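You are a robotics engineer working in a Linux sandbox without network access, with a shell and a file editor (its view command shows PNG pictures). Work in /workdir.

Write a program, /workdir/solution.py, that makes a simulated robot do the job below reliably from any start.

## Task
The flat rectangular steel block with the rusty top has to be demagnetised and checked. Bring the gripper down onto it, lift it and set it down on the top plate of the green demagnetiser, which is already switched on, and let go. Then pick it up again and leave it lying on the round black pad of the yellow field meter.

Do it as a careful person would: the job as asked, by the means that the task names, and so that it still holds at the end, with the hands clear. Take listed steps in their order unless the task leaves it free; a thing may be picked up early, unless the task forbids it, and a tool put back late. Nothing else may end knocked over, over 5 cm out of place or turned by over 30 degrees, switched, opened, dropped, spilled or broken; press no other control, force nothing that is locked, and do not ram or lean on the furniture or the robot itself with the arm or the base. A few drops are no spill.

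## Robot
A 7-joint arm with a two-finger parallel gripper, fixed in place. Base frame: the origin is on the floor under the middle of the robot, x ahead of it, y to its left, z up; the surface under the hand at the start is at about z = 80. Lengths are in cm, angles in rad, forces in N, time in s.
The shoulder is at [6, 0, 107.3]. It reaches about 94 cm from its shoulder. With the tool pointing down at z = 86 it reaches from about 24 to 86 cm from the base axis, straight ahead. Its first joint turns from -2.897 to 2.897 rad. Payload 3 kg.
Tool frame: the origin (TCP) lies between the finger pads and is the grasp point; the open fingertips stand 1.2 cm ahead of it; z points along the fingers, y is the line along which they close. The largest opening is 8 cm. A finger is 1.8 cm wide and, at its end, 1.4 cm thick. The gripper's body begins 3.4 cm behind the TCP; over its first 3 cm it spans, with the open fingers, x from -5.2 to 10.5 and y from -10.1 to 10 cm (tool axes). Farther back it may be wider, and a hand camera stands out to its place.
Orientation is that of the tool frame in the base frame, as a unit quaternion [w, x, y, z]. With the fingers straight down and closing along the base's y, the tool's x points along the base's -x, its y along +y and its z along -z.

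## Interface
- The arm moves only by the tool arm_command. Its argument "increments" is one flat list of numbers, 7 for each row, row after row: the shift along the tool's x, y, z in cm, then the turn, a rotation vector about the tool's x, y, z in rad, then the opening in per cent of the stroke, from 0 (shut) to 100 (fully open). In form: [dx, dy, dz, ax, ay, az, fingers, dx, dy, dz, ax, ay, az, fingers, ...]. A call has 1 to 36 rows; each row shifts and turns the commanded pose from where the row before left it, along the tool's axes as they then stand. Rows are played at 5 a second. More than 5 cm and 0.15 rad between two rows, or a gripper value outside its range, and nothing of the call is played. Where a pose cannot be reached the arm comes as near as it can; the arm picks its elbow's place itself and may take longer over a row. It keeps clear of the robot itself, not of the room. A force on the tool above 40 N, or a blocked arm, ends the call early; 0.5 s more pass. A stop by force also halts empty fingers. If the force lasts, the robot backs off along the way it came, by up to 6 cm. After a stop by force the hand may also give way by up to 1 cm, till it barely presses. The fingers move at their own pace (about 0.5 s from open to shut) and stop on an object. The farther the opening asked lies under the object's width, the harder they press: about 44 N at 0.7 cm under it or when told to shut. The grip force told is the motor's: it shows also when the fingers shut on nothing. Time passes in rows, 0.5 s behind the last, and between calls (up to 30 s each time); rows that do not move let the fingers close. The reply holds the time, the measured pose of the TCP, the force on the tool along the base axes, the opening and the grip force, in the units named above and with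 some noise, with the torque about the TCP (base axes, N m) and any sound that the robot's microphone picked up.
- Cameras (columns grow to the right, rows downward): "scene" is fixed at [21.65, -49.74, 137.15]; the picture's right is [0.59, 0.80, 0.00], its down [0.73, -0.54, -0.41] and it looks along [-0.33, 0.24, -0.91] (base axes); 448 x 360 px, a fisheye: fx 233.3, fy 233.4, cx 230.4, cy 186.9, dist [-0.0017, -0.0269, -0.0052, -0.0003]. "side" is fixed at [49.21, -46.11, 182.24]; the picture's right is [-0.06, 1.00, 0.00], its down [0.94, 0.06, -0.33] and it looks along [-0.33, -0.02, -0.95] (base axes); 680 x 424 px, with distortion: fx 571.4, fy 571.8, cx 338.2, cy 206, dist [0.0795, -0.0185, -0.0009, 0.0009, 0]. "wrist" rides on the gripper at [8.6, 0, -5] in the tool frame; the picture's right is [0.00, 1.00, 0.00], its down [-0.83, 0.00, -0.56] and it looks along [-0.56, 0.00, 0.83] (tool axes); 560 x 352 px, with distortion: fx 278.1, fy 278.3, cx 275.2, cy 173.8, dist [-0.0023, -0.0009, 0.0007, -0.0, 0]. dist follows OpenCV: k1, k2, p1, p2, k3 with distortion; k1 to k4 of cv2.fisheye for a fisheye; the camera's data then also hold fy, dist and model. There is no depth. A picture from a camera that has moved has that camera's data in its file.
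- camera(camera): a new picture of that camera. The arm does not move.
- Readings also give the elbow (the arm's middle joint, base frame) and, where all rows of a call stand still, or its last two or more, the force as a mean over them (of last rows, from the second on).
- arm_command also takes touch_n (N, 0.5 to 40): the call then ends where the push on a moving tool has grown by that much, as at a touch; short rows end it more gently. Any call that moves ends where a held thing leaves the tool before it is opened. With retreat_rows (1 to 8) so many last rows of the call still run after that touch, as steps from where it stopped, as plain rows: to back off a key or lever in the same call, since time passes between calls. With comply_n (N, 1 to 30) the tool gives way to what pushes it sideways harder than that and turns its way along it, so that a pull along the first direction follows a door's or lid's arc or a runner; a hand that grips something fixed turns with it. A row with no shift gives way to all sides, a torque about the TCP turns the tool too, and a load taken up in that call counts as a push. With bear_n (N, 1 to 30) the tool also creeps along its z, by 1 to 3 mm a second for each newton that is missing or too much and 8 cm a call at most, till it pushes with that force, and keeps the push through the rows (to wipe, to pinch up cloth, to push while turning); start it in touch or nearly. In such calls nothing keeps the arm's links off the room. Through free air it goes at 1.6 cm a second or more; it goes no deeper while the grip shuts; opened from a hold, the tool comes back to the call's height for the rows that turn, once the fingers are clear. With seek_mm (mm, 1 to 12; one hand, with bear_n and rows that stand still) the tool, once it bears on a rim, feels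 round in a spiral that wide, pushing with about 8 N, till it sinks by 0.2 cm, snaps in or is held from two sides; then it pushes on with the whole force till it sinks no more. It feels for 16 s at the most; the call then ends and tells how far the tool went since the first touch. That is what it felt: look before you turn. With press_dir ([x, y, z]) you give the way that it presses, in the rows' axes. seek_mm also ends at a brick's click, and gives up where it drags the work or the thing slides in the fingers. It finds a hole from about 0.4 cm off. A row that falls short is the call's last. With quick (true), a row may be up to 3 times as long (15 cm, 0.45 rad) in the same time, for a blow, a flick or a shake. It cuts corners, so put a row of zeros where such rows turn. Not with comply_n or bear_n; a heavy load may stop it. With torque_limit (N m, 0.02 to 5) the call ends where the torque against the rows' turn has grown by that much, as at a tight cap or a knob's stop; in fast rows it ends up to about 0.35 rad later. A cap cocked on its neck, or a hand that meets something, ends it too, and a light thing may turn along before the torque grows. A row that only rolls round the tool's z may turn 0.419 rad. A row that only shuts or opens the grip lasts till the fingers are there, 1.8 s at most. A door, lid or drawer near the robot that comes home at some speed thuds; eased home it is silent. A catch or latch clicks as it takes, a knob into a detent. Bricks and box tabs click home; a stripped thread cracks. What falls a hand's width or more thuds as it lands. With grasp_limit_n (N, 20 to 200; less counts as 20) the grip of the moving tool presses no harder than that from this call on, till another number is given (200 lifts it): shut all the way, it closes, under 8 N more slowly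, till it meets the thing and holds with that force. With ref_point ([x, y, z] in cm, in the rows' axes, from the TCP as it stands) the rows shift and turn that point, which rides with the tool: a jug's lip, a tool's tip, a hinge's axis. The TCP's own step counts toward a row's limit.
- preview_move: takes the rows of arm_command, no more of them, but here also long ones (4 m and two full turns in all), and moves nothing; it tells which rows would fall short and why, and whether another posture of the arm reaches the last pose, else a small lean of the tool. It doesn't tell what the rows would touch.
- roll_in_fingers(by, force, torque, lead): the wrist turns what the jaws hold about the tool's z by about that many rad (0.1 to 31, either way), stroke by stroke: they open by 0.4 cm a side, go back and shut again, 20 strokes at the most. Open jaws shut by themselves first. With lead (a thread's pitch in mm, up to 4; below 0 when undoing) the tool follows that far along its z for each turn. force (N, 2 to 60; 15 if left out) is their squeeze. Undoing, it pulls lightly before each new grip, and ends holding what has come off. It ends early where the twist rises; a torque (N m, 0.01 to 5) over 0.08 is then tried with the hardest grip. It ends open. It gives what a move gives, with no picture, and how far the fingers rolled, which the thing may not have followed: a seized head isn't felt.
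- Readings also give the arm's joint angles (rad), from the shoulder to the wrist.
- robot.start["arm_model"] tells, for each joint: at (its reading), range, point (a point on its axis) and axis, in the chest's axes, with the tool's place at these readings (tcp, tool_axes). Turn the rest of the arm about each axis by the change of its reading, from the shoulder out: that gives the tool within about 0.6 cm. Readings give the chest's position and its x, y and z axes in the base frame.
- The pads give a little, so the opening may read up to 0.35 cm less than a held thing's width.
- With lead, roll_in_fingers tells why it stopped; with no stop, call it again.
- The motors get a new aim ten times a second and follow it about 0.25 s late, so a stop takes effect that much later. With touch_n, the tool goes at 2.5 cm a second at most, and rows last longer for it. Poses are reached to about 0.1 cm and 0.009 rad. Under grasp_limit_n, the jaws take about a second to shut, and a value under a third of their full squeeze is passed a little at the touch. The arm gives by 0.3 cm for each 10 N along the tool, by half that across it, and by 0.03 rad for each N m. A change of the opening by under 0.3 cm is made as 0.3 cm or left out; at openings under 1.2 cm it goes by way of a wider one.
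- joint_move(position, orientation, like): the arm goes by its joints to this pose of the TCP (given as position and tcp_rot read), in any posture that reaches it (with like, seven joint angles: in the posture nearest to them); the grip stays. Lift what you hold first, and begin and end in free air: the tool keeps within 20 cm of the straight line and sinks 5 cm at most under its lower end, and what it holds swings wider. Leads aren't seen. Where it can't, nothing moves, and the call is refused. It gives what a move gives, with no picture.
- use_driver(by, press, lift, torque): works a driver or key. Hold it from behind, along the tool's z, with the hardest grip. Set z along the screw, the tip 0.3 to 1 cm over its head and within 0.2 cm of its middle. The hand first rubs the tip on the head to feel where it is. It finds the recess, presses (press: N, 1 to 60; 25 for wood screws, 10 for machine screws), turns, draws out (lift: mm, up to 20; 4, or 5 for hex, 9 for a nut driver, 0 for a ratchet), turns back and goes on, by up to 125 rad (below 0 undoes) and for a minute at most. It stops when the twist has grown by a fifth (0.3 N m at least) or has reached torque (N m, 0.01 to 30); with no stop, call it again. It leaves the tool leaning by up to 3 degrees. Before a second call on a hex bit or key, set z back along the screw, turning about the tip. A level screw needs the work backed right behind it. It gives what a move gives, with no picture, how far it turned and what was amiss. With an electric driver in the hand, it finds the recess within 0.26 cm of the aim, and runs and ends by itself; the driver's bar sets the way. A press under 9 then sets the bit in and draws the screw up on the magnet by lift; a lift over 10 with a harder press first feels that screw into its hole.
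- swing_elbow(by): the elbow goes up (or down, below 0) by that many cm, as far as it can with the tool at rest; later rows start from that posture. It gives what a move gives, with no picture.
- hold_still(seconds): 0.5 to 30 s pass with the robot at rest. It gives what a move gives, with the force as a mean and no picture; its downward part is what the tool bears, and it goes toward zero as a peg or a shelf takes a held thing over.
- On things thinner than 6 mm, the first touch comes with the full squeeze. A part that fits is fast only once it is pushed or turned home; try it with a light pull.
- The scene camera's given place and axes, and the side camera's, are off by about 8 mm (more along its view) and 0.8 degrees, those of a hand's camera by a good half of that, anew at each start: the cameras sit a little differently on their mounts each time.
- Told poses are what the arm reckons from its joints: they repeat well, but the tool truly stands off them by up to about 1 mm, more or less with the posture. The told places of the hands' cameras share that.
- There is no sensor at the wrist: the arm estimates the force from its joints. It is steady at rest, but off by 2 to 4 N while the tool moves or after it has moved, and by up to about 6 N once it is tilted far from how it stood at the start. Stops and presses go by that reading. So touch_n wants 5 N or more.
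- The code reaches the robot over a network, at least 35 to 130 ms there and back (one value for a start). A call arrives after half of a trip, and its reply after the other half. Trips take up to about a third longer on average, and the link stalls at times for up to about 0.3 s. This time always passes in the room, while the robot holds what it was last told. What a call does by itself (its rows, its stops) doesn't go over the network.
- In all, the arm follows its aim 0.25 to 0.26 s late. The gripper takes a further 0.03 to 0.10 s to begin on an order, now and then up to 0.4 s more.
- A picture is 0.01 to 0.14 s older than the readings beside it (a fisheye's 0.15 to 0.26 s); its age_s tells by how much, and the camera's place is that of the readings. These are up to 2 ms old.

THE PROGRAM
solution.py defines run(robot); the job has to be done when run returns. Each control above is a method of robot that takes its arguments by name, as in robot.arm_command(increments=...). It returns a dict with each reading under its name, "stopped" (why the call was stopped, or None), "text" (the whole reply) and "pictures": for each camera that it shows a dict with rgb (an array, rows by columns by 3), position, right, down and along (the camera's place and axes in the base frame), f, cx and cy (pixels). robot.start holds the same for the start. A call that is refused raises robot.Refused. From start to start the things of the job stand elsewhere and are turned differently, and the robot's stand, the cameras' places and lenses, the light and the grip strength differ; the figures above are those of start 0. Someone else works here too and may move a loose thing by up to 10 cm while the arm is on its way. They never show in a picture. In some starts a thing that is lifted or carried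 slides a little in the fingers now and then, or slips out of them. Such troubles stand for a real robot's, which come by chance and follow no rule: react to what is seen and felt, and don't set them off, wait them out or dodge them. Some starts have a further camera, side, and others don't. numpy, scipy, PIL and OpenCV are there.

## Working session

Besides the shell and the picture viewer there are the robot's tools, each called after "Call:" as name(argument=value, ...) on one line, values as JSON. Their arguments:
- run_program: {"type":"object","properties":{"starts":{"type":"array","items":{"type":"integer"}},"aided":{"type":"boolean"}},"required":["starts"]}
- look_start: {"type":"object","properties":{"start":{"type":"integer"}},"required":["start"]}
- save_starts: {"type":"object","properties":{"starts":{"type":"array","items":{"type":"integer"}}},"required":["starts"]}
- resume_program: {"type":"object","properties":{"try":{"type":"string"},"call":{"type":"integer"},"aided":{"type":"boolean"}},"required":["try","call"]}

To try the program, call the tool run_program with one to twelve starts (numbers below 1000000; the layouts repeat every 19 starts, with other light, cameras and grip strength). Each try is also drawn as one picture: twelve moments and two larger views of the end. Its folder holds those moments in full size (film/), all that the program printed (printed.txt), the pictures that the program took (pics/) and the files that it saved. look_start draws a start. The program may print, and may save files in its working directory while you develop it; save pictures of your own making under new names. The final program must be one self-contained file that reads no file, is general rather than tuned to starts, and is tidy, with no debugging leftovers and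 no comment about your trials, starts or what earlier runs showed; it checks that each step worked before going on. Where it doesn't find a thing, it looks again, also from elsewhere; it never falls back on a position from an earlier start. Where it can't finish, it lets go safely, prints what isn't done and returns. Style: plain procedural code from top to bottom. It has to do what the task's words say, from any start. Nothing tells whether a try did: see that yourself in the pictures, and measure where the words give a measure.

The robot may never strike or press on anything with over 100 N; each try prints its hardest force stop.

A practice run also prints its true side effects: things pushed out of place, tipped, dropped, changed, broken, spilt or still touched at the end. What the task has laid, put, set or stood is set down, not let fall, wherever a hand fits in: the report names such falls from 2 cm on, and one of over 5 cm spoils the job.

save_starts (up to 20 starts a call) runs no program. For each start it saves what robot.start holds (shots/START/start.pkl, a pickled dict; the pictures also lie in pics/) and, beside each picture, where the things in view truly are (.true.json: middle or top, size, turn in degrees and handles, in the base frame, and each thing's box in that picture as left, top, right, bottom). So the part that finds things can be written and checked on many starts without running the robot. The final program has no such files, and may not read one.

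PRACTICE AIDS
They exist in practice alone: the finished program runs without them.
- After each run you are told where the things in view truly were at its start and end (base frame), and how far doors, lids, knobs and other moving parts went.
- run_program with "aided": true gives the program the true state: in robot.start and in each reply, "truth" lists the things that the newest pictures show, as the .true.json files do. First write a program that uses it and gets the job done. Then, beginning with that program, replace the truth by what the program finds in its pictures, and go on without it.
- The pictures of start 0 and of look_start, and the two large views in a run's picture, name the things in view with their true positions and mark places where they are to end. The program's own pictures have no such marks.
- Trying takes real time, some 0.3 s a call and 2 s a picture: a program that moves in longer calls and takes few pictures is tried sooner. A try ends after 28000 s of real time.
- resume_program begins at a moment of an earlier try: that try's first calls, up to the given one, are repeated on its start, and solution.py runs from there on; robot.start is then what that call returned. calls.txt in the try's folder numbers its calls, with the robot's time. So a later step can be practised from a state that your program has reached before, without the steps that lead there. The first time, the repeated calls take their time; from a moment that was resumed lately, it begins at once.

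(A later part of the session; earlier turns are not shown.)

Call:
run_program(starts=[3], aided=true)

```text
start 3: the program ran to its end; ended at 47 s after 35 calls; force stops 0; side effects: flat steel block was let fall 5 cm into its place; picture: runs/002_start3/film.png
truly, at the start (base frame, cm): flat steel block middle [48.8, 50.7, 81.7], turned -18.0 degrees; demagnetiser plate top [87.5, -2.0, 88.5], turned -90.0 degrees; field meter pad top [50.0, 8.0, 84.2], turned -90.0 degrees; field meter on key middle [43.9, 4.2, 84.1], slid to -0.0 (shut 0.0, open 0.2); field meter middle [49.0, 8.0, 82.1], turned -90.0 degrees; steel bush middle [61.5, 9.5, 83.0], turned -84.0 degrees; wire brush middle [74.0, 8.0, 82.0], turned -88.0 degrees; steel bush middle [65.0, 17.5, 82.5], turned -92.0 degrees; demagnetiser switch middle [78.9, -9.4, 84.4], turned to 22.0 degrees (shut -22.0, open 22.0); gauge zero button middle [53.1, -40.2, 109.3], slid to -0.0 (shut 0.0, open 0.4); steel bush middle [61.5, 25.5, 82.0], turned -100.0 degrees; gauge probe middle [56.5, -42.0, 105.5], slid to 0.0 (shut 0.0, open 10.5); gauge on button middle [53.1, -43.8, 109.3], slid to -0.0 (shut 0.0, open 0.4); height gauge middle [59.0, -42.0, 104.7], turned -90.0 degrees
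truly, at the end (base frame, cm): flat steel block middle [48.4, 50.3, 81.7], turned -16.0 degrees; demagnetiser plate top [87.5, -2.0, 88.5], turned -90.0 degrees; field meter pad top [50.1, 8.1, 84.2], turned -90.0 degrees; field meter on key middle [44.0, 4.3, 84.1], slid to -0.0 (shut 0.0, open 0.2); field meter middle [49.1, 8.1, 82.1], turned -90.0 degrees; steel bush middle [61.5, 9.5, 83.0], turned -84.0 degrees; steel bush middle [65.0, 17.5, 82.5], turned -92.0 degrees; steel bush middle [61.5, 25.5, 82.0], turned -100.0 degrees; wire brush middle [74.0, 8.0, 82.0], turned -88.0 degrees; grease tin middle [74.0, 27.5, 81.7], turned -90.0 degrees; demagnetiser switch middle [78.9, -9.4, 84.4], turned to 22.0 degrees (shut -22.0, open 22.0); tare key middle [70.3, 38.8, 85.0], slid to -0.0 (shut 0.0, open 0.2)
truly, parts that move: field meter on key slides from 0 (shut) to 2 (open) mm: -0 at the start, -0 to -0 on the way, -0 at the end; demagnetiser switch turns from -22 (shut) to 22 (open) degrees: 22 at the start, 22 to 22 on the way, 22 at the end; gauge zero button slides from 0 (shut) to 4 (open) mm: -0 at the start, -0 to -0 on the way, -0 at the end; gauge probe slides from 0 (shut) to 105 (open) mm: 0 at the start, 0 to 0 on the way, 0 at the end; gauge on button slides from 0 (shut) to 4 (open) mm: -0 at the start, -0 to -0 on the way, -0 at the end; tare key slides from 0 (shut) to 2 (open) mm: -0 at the start, -0 to -0 on the way, -0 at the end; spray bottle trigger turns from 0 (shut) to 20 (open) degrees: -0 at the start, -0 to -0 on the way, -0 at the end
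les': [-0.232, 0.293, 0.204, 2.086, -0.091, 0.609, 0.028], 'elbow': [22.79, -2.29, 135.19], "joints allow a turn about the tool's z of": [2.793, -4.189]} []
move to [ 50.    8.  102.2] {'stopped': None, 'time_s': 38.8, 'position': [49.99, 8.09, 102.1], 'tcp_rot': [0.079, 0.001, 0.997, -0.002], 'force': [-0.3, 0.2, 0.7], 'wrist_torque': [0.0, 0.02, -0.28], 'finger_gap': 0.0, 'finger_force': 29.6, 'joint angles': [-0.106, -0.321, 0.298, 2.587, 0.094, 0.71, 0.122], 'elbow': [3.79, 2.69, 139.82], "joints allow a turn about the tool's z of": [2.618, -4.014]} []
move to [50.   8.  89.2] {'stopped': None, 'time_s': 40.4, 'position': [50.02, 8.05, 89.26], 'tcp_rot': [0.078, 0.001, 0.997, -0.001], 'force': [0.1, 0.1, 1.1], 'wrist_torque': [-0.03, 0.11, -0.08], 'finger_gap': 0.0, 'finger_force': 30.2, 'joint angles': [-0.157, -0.002, 0.333, 2.674, -0.094, 0.316, 0.267], 'elbow': [14.12, 1.51, 138.9], "joints allow a turn about the tool's z of": [1.745, -3.84]} []
move to [50.   8.  85.2] {'stopped': "stopped in row 11: the force on the tool changed by as much as was asked; the commanded pose now lies on the row's line, as far along as the tool got", 'time_s': 43.5, 'position': [50.07, 8.06, 85.56], 'tcp_rot': [0.078, -0.003, 0.997, -0.001], 'force': [-1.0, 0.0, 5.4], 'wrist_torque': [0.2, -0.04, -0.14], 'finger_gap': 0.0, 'finger_force': 30.2, 'joint angles': [-0.143, 0.12, 0.286, 2.663, -0.265, 0.216, 0.387], 'elbow': [17.91, 0.61, 137.69], "joints allow a turn about the tool's z of": [1.745, -4.712], 'stopped in row 11': "the force on the tool changed by as much as was asked; the commanded pose now lies on the row's line, as far along as the tool got"} []
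open {'stopped': None, 'time_s': 45.1, 'position': [50.02, 8.06, 85.57], 'tcp_rot': [0.077, -0.003, 0.997, -0.001], 'force': [0.1, -0.1, 2.2], 'mean force': [0.13, -0.09, 2.15], 'wrist_torque': [0.1, 0.03, -0.12], 'finger_gap': 7.98, 'finger_force': 0.1, 'joint angles': [-0.145, 0.119, 0.286, 2.665, -0.262, 0.216, 0.384], 'elbow': [17.8, 0.6, 137.71], "joints allow a turn about the tool's z of": [1.745, -4.712]} []
move to [ 50.    8.  102.2] {'stopped': None, 'time_s': 46.8, 'position': [49.96, 7.9, 102.2], 'tcp_rot': [0.079, 0.002, 0.997, 0.001], 'force': [-0.2, -0.8, 1.7], 'wrist_torque': [0.16, 0.04, -0.19], 'finger_gap': 7.98, 'finger_force': 0.0, 'joint angles': [-0.11, -0.326, 0.298, 2.587, 0.101, 0.714, 0.112], 'elbow': [3.61, 2.69, 139.8], "joints allow a turn about the tool's z of": [2.618, -4.014]} []
```

```bash
cd /workdir; ls runs/002_start3 runs/002_start3/*/; sed "s/'joint angles'/q/; s/\"joints allow a turn about the tool's z of\"/turn/" runs/002_start3/printed.txt | cut -c1-420 | head -42; cat runs/002_start3/calls.txt | cut -c1-150 | head
```

```text
runs/002_start3:
calls.txt
film
film.png
pics
printed.txt
solution.py

runs/002_start3/film/:
00_0s.png
01_6s.png
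02_11s.png
03_11s.png
04_18s.png
05_18s.png
06_24s.png
07_31s.png
08_37s.png
09_37s.png
10_44s.png
11_47s.png

runs/002_start3/pics/:
000_scene.json
000_scene.png
000_side.json
000_side.png
000_wrist.json
000_wrist.png
002_wrist.json
002_wrist.png
004_wrist.json
004_wrist.png
012_wrist.json
012_wrist.png
014_wrist.json
014_wrist.png
017_wrist.json
017_wrist.png
018_side.json
018_side.png
019_scene.json
019_scene.png
026_wrist.json
026_wrist.png
035_wrist.json
035_wrist.png
037_wrist.json
037_wrist.png
042_wrist.json
042_wrist.png
move to [ 48.8  50.7 103.7] {'stopped': None, 'time_s': 3.4, 'position': [48.8, 50.69, 103.74], 'tcp_rot': [-0.001, 0.157, 0.988, -0.004], 'force': [-0.6, -1.2, 1.1], 'wrist_torque': [0.28, -0.09, -0.1], 'finger_gap': 8.0, 'finger_force': 0.0, q: [0.487, 0.421, 0.456, 1.627, -0.199, 1.15, 1.307], 'elbow': [21.71, 12.4, 133.11], turn: [0.873, -5.411]} []
time_s: 3.4
position: [48.8, 50.69, 103.74]
tcp_rot: [-0.001, 0.157, 0.988, -0.004]
force: [-0.6, -1.2, 1.1]
wrist_torque: [0.28, -0.09, -0.1]
finger_gap: 8.0
finger_force: 0.0
joint angles: [0.487, 0.421, 0.456, 1.627, -0.199, 1.15, 1.307]
elbow: [21.71, 12.4, 133.11]
joints allow a turn about the tool's z of: [0.873, -5.411]
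chest position: [0.01, 0.02, 107.3]
chest axes: [[1.0, 0.0, 0.0], [0.0, 1.0, -0.0001], [0.0, 0.0001, 1.0]]
move to [48.8 50.7 89.7] {'stopped': None, 'time_s': 4.8, 'position': [48.8, 50.8, 89.71], 'tcp_rot': [0.077, 0.154, 0.985, -0.008], 'force': [0.6, 0.4, 1.5], 'wrist_torque': [0.11, -0.07, -0.13], 'finger_gap': 8.0, 'finger_force': 0.0, q: [0.595, 0.555, 0.333, 1.798, -0.445, 0.796, 1.497], 'elbow': [23.7, 15.3, 130.11], turn: [1.396, -5.411]} []
move to [48.8 50.7 81.9] {'stopped': None, 'time_s': 6.2, 'position': [48.87, 50.68, 81.85], 'tcp_rot': [0.078, 0.159, 0.984, -0.013], 'force': [0.3, -0.8, 0.5], 'wrist_torque': [0.17, 0.0, -0.07], 'finger_gap': 8.0, 'finger_force': 0.0, q: [0.644, 0.696, 0.267, 1.775, -0.511, 0.689, 1.564], 'elbow': [25.81, 17.61, 126.4], turn: [1.396, -5.411]} []
shut {'stopped': None, 'time_s': 7.6, 'position': [48.83, 50.63, 81.87], 'tcp_rot': [0.078, 0.158, 0.984, -0.013], 'force': [-1.0, 0.6, 2.8], 'mean force': [-0.01, -0.33, 2.07], 'wrist_torque': [0.48, 0.0, 0.18], 'finger_gap': 6.01, 'finger_force': 40.0, q: [0.642, 0.696, 0.267, 1.778, -0.511, 0.688, 1.562], 'elbow': [25.8, 17.51, 126.5], turn: [1.396, -5.411]} []
move to [48.8 50.7 84.7] {'stopped': None, 'time_s': 8.7, 'position': [48.89, 50.67, 84.7], 'tcp_rot': [0.079, 0.155, 0.985, -0.014], 'force': [0.9, -0.7, -16.2], 'wrist_torque': [0.01, 0.03, -0.17], 'finger_gap': 6.01, 'finger_force': 40.0, q: [0.6, 0.648, 0.319, 1.787, -0.518, 0.738, 1.553], 'elbow': [25.39, 16.51, 127.8], turn: [1.396, -5.411]} []
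hold {'stopped': None, 'time_s': 10.3, 'position': [48.8, 50.69, 84.63], 'tcp_rot': [0.079, 0.154, 0.985, -0.012], 'force': [-0.1, -0.7, -15.9], 'mean force': [-0.03, -0.68, -15.75], 'wrist_torque': [0.07, 0.05, -0.11], 'finger_gap': 6.01, 'finger_force': 40.0, q: [0.602, 0.646, 0.319, 1.791, -0.52, 0.73, 1.555], 'elbow': [25.4, 16.39, 127.82]} []
move to [48.8 50.7 94. ] {'stopped': 'stopped in row 4: the held thing left the tool; the commanded pose is now the measured one', 'time_s': 11.4, 'position': [48.75, 50.85, 91.63], 'tcp_rot': [0.079, 0.157, 0.984, -0.01], 'force': [-0.4, 0.1, 1.9], 'wrist_torque': [0.02, 0.04, -0.2], 'finger_gap': 0.0, 'finger_force': 29.1, q: [0.576, 0.529, 0.361, 1.789, -0.443, 0.838, 1.497], 'elbow': [23.38, 14.8, 130.71], turn: 
move to [67.5 -2.  94.5] {'stopped': None, 'time_s': 15.9, 'position': [67.52, -2.01, 94.4], 'tcp_rot': [0.078, 0.0, 0.997, 0.003], 'force': [-0.7, -0.8, 0.7], 'wrist_torque': [0.16, -0.16, -0.21], 'finger_gap': 0.0, 'finger_force': 28.4, q: [-0.236, 0.297, 0.204, 2.077, -0.08, 0.621, 0.017], 'elbow': [22.9, -2.29, 135.21], turn: [2.269, -4.189]} []
move to [87.5 -2.  93.5] {'stopped': None, 'time_s': 18.0, 'position': [87.58, -2.0, 93.59], 'tcp_rot': [0.078, 0.0, 0.997, -0.001], 'force': [-0.7, -0.3, 0.9], 'wrist_torque': [0.06, 0.0, -0.1], 'finger_gap': 0.0, 'finger_force': 28.4, q: [-0.122, 0.983, 0.18, 0.948, -0.166, 1.066, 0.037], 'elbow': [36.69, -2.31, 118.09], turn: [2.269, -3.84]} []
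hold {'stopped': None, 'time_s': 19.8, 'position': [87.56, -2.04, 93.54], 'tcp_rot': [0.08, 0.0, 0.997, -0.001], 'force': [-0.8, -0.9, 1.7], 'mean force': [-0.79, -0.89, 1.62], 'wrist_torque': [0.1, 0.06, -0.08], 'finger_gap': 0.0, 'finger_force': 28.7, q: [-0.122, 0.979, 0.18, 0.956, -0.168, 1.058, 0.037], 'elbow': [36.7, -2.31, 118.2]} []
move to [87.5 -2.  89.5] {'stopped': None, 'time_s': 22.5, 'position': [87.49, -2.04, 89.84], 'tcp_rot': [0.077, 0.0, 0.997, -0.002], 'force': [-1.0, -0.2, 5.9], 'wrist_torque': [0.04, 0.21, -0.02], 'finger_gap': 0.0, 'finger_force': 28.2, q: [-0.119, 1.025, 0.171, 0.967, -0.169, 1.009, 0.038], 'elbow': [37.22, -2.3, 116.79], turn: [2.269, -3.84]} []
time_s: 22.5
position: [87.49, -2.04, 89.84]
tcp_rot: [0.077, 0.0, 0.997, -0.002]
force: [-1.0, -0.2, 5.9]
wrist_torque: [0.04, 0.21, -0.02]
finger_gap: 0.0
finger_force: 28.2
joint angles: [-0.119, 1.025, 0.171, 0.967, -0.169, 1.009, 0.038]
elbow: [37.22, -2.3, 116.79]
joints allow a turn about the tool's z of: [2.269, -3.84]
chest position: [-0.01, 0.02, 107.3]
chest axes: [[1.0, 0.0, 0.0002], [0.0, 1.0, 0.0], [-0.0002, 0.0, 1.0]]
hold {'stopped': None, 'time_s': 24.1, 'position': [87.49, -2.04, 89.84], 'tcp_rot': [0.077, 0.0, 0.997, -0.002], 'force': [-0.9, -0.2, 6.1], 'mean force': [-0.96, -0.2, 6.07], 'wrist_torque': [0.04, 0.2, -0.03], 'finger_gap': 0.0, 'finger_force': 28.4, q: [-0.12, 1.025, 0.171, 0.965, -0.169, 1.009, 0.038], 'elbow': [37.22, -2.3, 116.79]} []
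open {'stopped': None, 'time_s': 26.1, 'position': [87.47, -2.06, 89.85], 'tcp_rot': [0.076, 0.0, 0.997, -0.002], 'force': [-0.4, -0.3, 0.8], 'mean force': [-0.19, -0.49, 0.86], 'wrist_torque': [0.05, -0.03, 0.04], 'finger_gap': 8.0, 'finger_force': 0.0, q: [-0.12, 1.025, 0.171, 0.965, -0.169, 1.012, 0.038], 'elbow': [37.22, -2.3, 116.79], turn: [2.269, -3.84]} []
move to [84.49 -2.04 95.84] {'stopped': None, 'time_s': 27.4, 'position': [84.5, -2.02, 95.47], 'tcp_rot': [0.081, 0.0, 0.997, 0.002], 'force': [-0.3, -0.3, 0.6], 'wrist_torque': [0.19, -0.04, -0.14], 'finger_gap': 8.0, 'finger_force': 0.0, q: [-0.154, 0.801, 0.187, 1.222, -0.152, 0.969, 0.042], 'elbow': [34.2, -2.8, 123.48], turn: [2.269, -4.014]} []
move to [87.49 -2.04 89.84] {'stopped': None, 'time_s': 28.9, 'position': [87.47, -2.09, 89.82], 'tcp_rot': [0.074, 0.0, 0.997, 0.0], 'force': [1.1, 0.3, 1.7], 'wrist_torque': [0.07, -0.09, 0.03], 'finger_gap': 8.0, 'finger_force': 0.0, q: [-0.117, 1.026, 0.166, 0.962, -0.161, 1.016, 0.033], 'elbow': [37.2, -2.31, 116.7], turn: [2.269, -3.84]} []
shut {'stopped': None, 'time_s': 30.8, 'position': [87.46, -2.08, 89.82], 'tcp_rot': [0.074, 0.0, 0.997, 0.0], 'force': [1.1, -0.4, 2.1], 'mean force': [1.08, -0.21, 2.22], 'wrist_torque': [0.1, 0.02, -0.02], 'finger_gap': 0.0, 'finger_force': 29.9, q: [-0.117, 1.025, 0.166, 0.963, -0.161, 1.014, 0.033], 'elbow': [37.2, -2.3, 116.79], turn: [2.269, -3.84]} []
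move to [87.49 -2.04 92.84] {'stopped': None, 'time_s': 32.2, 'position': [87.46, -2.06, 92.82], 'tcp_rot': [0.078, 0.0, 0.997, 0.001], 'force': [0.2, -0.7, 0.7], 'wrist_torque': [0.2, -0.08, -0.12], 'finger_gap': 0.0, 'finger_force': 30.4, q: [-0.12, 0.983, 0.169, 0.967, -0.154, 1.045, 0.031], 'elbow': [36.69, -2.3, 118.1], turn: [2.269, -3.84]} []
hold {'stopped': None, 'time_s': 33.8, 'position': [87.47, -2.07, 92.83], 'tcp_rot': [0.078, 0.0, 0.997, 0.001], 'force': [0.1, -0.7, 0.8], 'mean force': [0.13, -0.73, 0.83], 'wrist_torque': [0.21, -0.09, -0.11], 'finger_gap': 0.0, 'finger_force': 29.5, q: [-0.12, 0.983, 0.169, 0.967, -0.154, 1.045, 0.031], 'elbow': [36.69, -2.3, 118.1]} []
1 3.4 s arm_command
2 3.4 s camera
3 4.8 s arm_command
4 4.8 s camera
5 6.2 s arm_command
6 7.6 s arm_command
7 8.7 s arm_command
8 10.3 s hold_still
9 11.4 s arm_command
10 11.5 s camera
```

View /workdir/runs/002_start3/film.png

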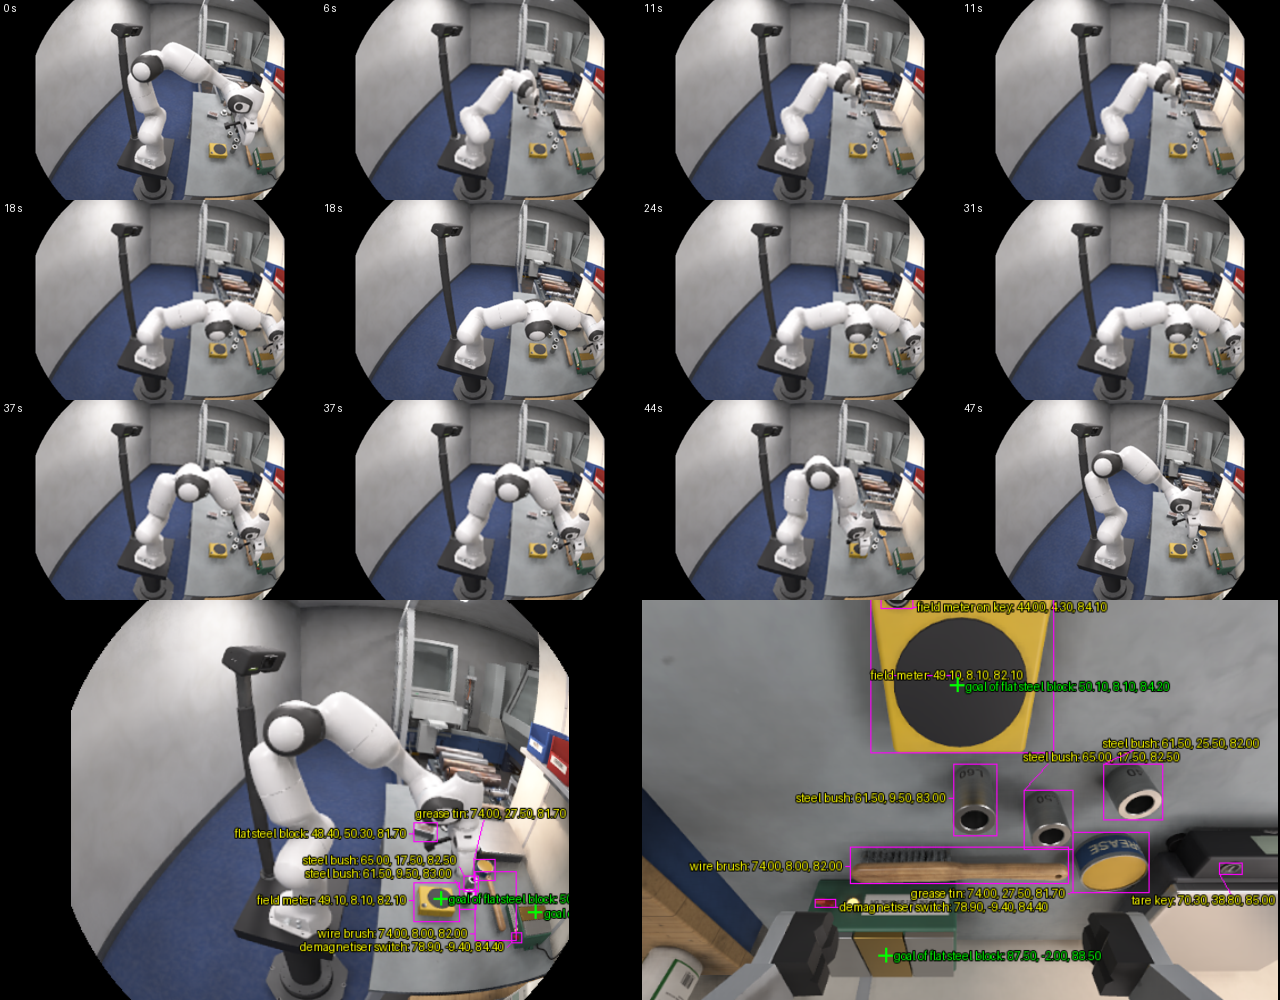

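```bash
cd /workdir; cat > dev/pm.py <<'E'
import sys,glob,cv2,numpy as np,os
fs=[]
for a in sys.argv[2:]:
    fs+=sorted(glob.glob(a+'/pics/*_wrist.png')) if os.path.isdir(a) else [a]
ims=[]
for f in fs:
    im=cv2.imread(f); im=cv2.resize(im,(560,352)); cv2.putText(im,os.path.basename(f)[:3],(5,20),0,0.7,(0,255,0),2); ims.append(im)
while len(ims)%3: ims.append(np.zeros_like(ims[0]))
cv2.imwrite(sys.argv[1],np.vstack([np.hstack(ims[i:i+3]) for i in range(0,len(ims),3)]))
E
python3 dev/pm.py dev/a.png runs/002_start3/pics/0{02,04,12,14,17,26,35,37,42}_wrist.png; cat runs/002_start3/pics/002_wrist.json
```

```text
{"position": [40.61, 53.43, 108.73], "right": [0.309, 0.951, -0.0065], "down": [0.7885, -0.2523, 0.5609], "along": [0.5317, -0.1784, -0.8279], "f": 278.1, "cx": 275.2, "cy": 173.8, "fy": 278.3, "dist": [-0.0023, -0.0009, 0.0007, -0.0, 0], "model": "radial", "age_s": 0.042}
```

View /workdir/dev/a.png

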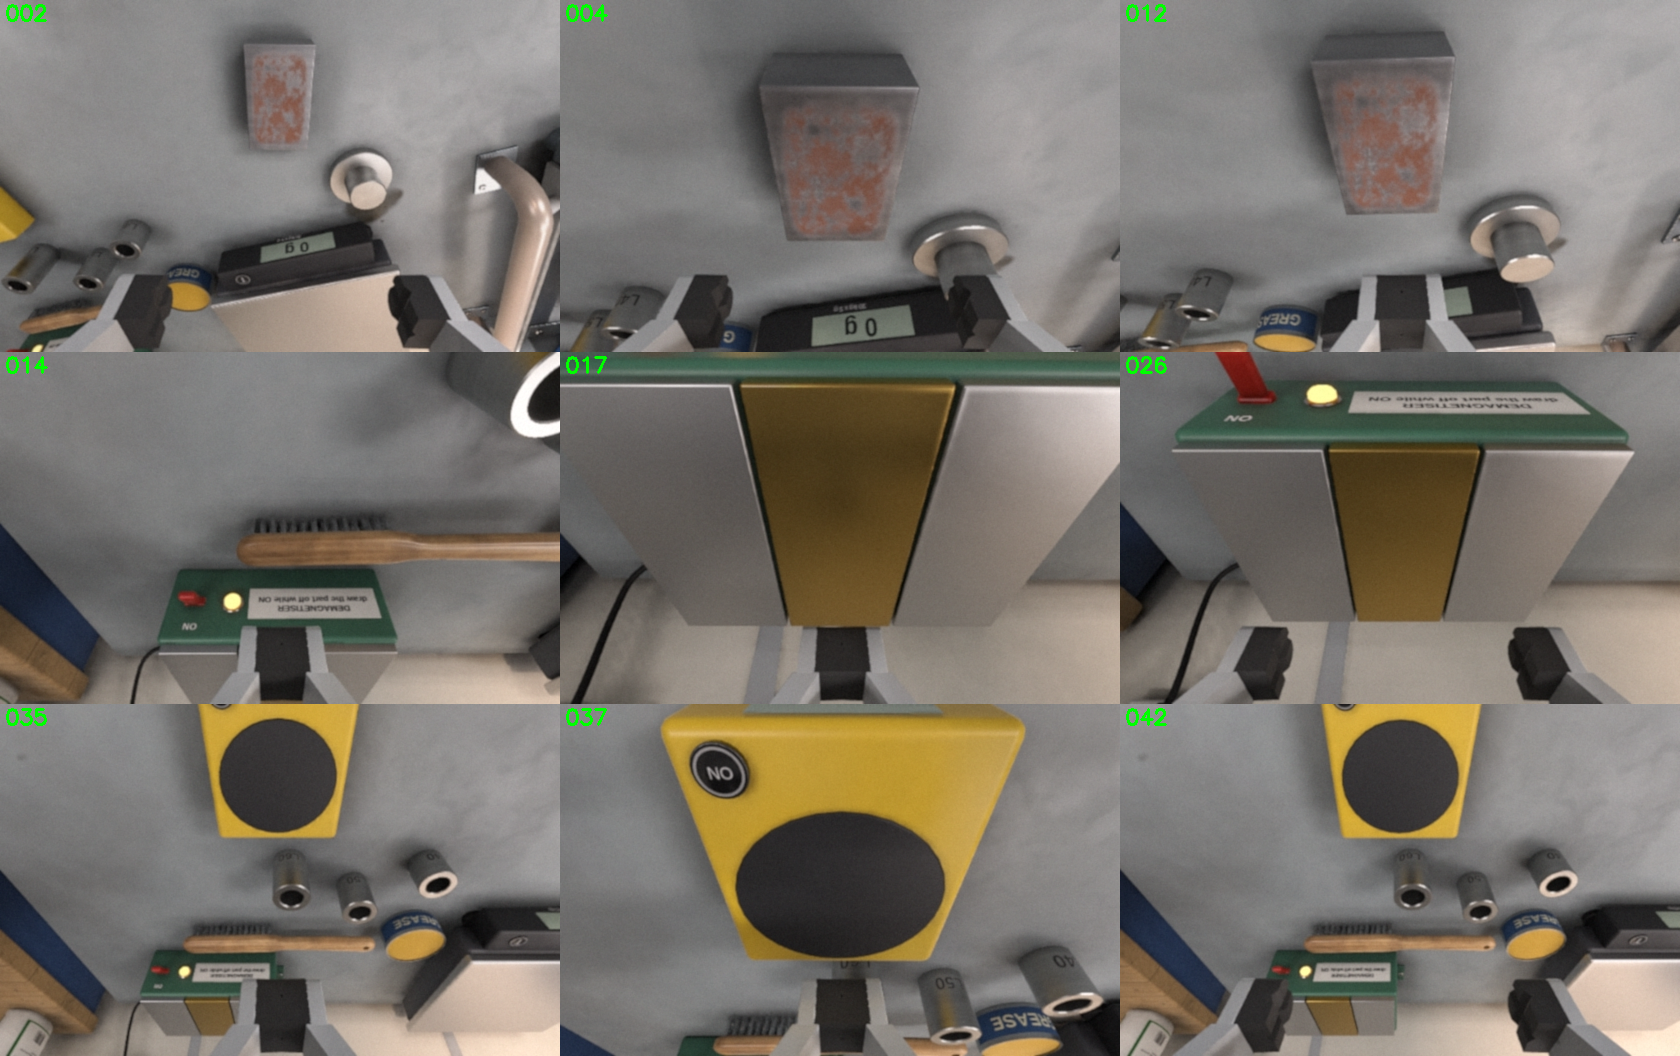

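```bash
cd /workdir; cat > solution.py <<'E'
import numpy as np
from scipy.spatial.transform import Rotation as Rot

def rot(q): return Rot.from_quat([q[1],q[2],q[3],q[0]])
def tool(yaw,lean=0.0): return Rot.from_euler('z',yaw)*Rot.from_euler('y',np.pi-lean)
def show(tag,r):
    print(tag,r['time_s'],r['position'],'F',r.get('mean force',r['force']),'T',r['wrist_torque'],r['finger_gap'],r['finger_force'],r['joint angles'],r['stopped'] or '',r.get('sound',''))
def move(robot,r,p,R,g,step=4.0,**kw):
    p0=np.array(r['position']);R0=rot(r['tcp_rot'])
    w=(R0.inv()*R).as_rotvec();d=np.array(p)-p0
    n=int(min(36,max(2,np.ceil(1.5*max(np.linalg.norm(d)/step,np.linalg.norm(w)/0.12)))))
    s=np.linspace(0,1,n+1)
    if 'touch_n' not in kw: s=s*s*(3-2*s)
    rows=[]
    for i in range(n):
        Ri=R0*Rot.from_rotvec(w*s[i])
        rows+=list(Ri.inv().apply(d*(s[i+1]-s[i])))+list(w*(s[i+1]-s[i]))+[g]
    r=robot.arm_command(increments=[float(x) for x in rows],**kw)
    show('move to %s'%np.round(p,2),r);return r
def truth(robot,T):
    for c in ('side','wrist'):
        r=robot.camera(camera=c)
        T.update({t['name']:t for t in (r['truth']['things'] if isinstance(r['truth'],dict) else r['truth'])})
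    b=T['flat steel block'];print('   block',b['centre'],b['yaw'],b['tilt'])
def run(robot):
    r=robot.start;T={}
    truth(robot,T)
    lean=np.radians(9)
    for k in range(3):
        truth(robot,T)
        b=T['flat steel block'];d=T['demagnetiser plate'];m=T['field meter pad']
        bc=np.array(b['centre']);az=np.arctan2(bc[1],bc[0]-6)
        yaw=az+(np.radians(b['yaw'])-az+np.pi/2)%np.pi-np.pi/2
        r=move(robot,r,bc+[0,0,22],tool(yaw,0),100)
        truth(robot,T)
        b=T['flat steel block']
        bc=np.array(b['centre']);az=np.arctan2(bc[1],bc[0]-6)
        yaw=az+(np.radians(b['yaw'])-az+np.pi/2)%np.pi-np.pi/2
        r=move(robot,r,bc+[0,0,8],tool(yaw,lean),100)
        truth(robot,T)
        r=move(robot,r,bc+[0,0,0.0],tool(yaw,lean),100,step=2)
        r=robot.arm_command(increments=[0,0,0,0,0,0,0]*3);show('shut',r)
        truth(robot,T)
        r=move(robot,r,[bc[0],bc[1],94],tool(yaw,lean),0,step=1)
        if r['finger_gap']<5: print(r['text']);continue
        truth(robot,T)
        dy=np.radians(d['yaw']+90);u=np.array([np.cos(dy),np.sin(dy),0]);dt=np.array(d['top'])
        r=move(robot,r,dt-20*u+[0,0,6],tool(dy,lean),0,step=3)
        if r['finger_gap']<5: print(r['text']);continue
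        truth(robot,T)
        r=move(robot,r,dt+[0,0,5],tool(dy,lean),0,step=3)
        if r['finger_gap']<5: print(r['text']);continue
        break
    truth(robot,T)
    r=robot.hold_still(seconds=1);show('hold',r)
    r=move(robot,r,dt+[0,0,0.5],tool(dy,lean),0,step=0.4,touch_n=10)
    r=robot.hold_still(seconds=1);show('hold',r)
    p=np.array(r['position'])
    r=robot.arm_command(increments=[0,0,0,0,0,0,100]*3);show('open',r)
    r=move(robot,r,p+[0,0,6]-3*u,tool(dy,lean),100,step=2)
    truth(robot,T)
    r=move(robot,r,p,tool(dy,lean),100,step=2)
    r=robot.arm_command(increments=[0,0,0,0,0,0,0]*3);show('shut',r)
    r=move(robot,r,p+[0,0,3],tool(dy,lean),0,step=1)
    r=move(robot,r,dt-20*u+[0,0,6],tool(dy,lean),0,step=2)
    truth(robot,T)
    mt=np.array(T['field meter pad']['top'])
    r=move(robot,r,mt+[0,0,12],tool(dy,lean),0,step=3)
    truth(robot,T)
    mt=np.array(T['field meter pad']['top'])
    r=move(robot,r,mt+[0,0,5],tool(dy,lean),0,step=3)
    truth(robot,T)
    r=move(robot,r,mt+[0,0,0.5],tool(dy,lean),0,step=0.4,touch_n=10)
    r=robot.arm_command(increments=[0,0,0,0,0,0,100]*3);show('open',r)
    r=move(robot,r,mt+[0,0,18],tool(dy,lean),100,step=3)
    truth(robot,T)
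E
```

```text
(no output)
```

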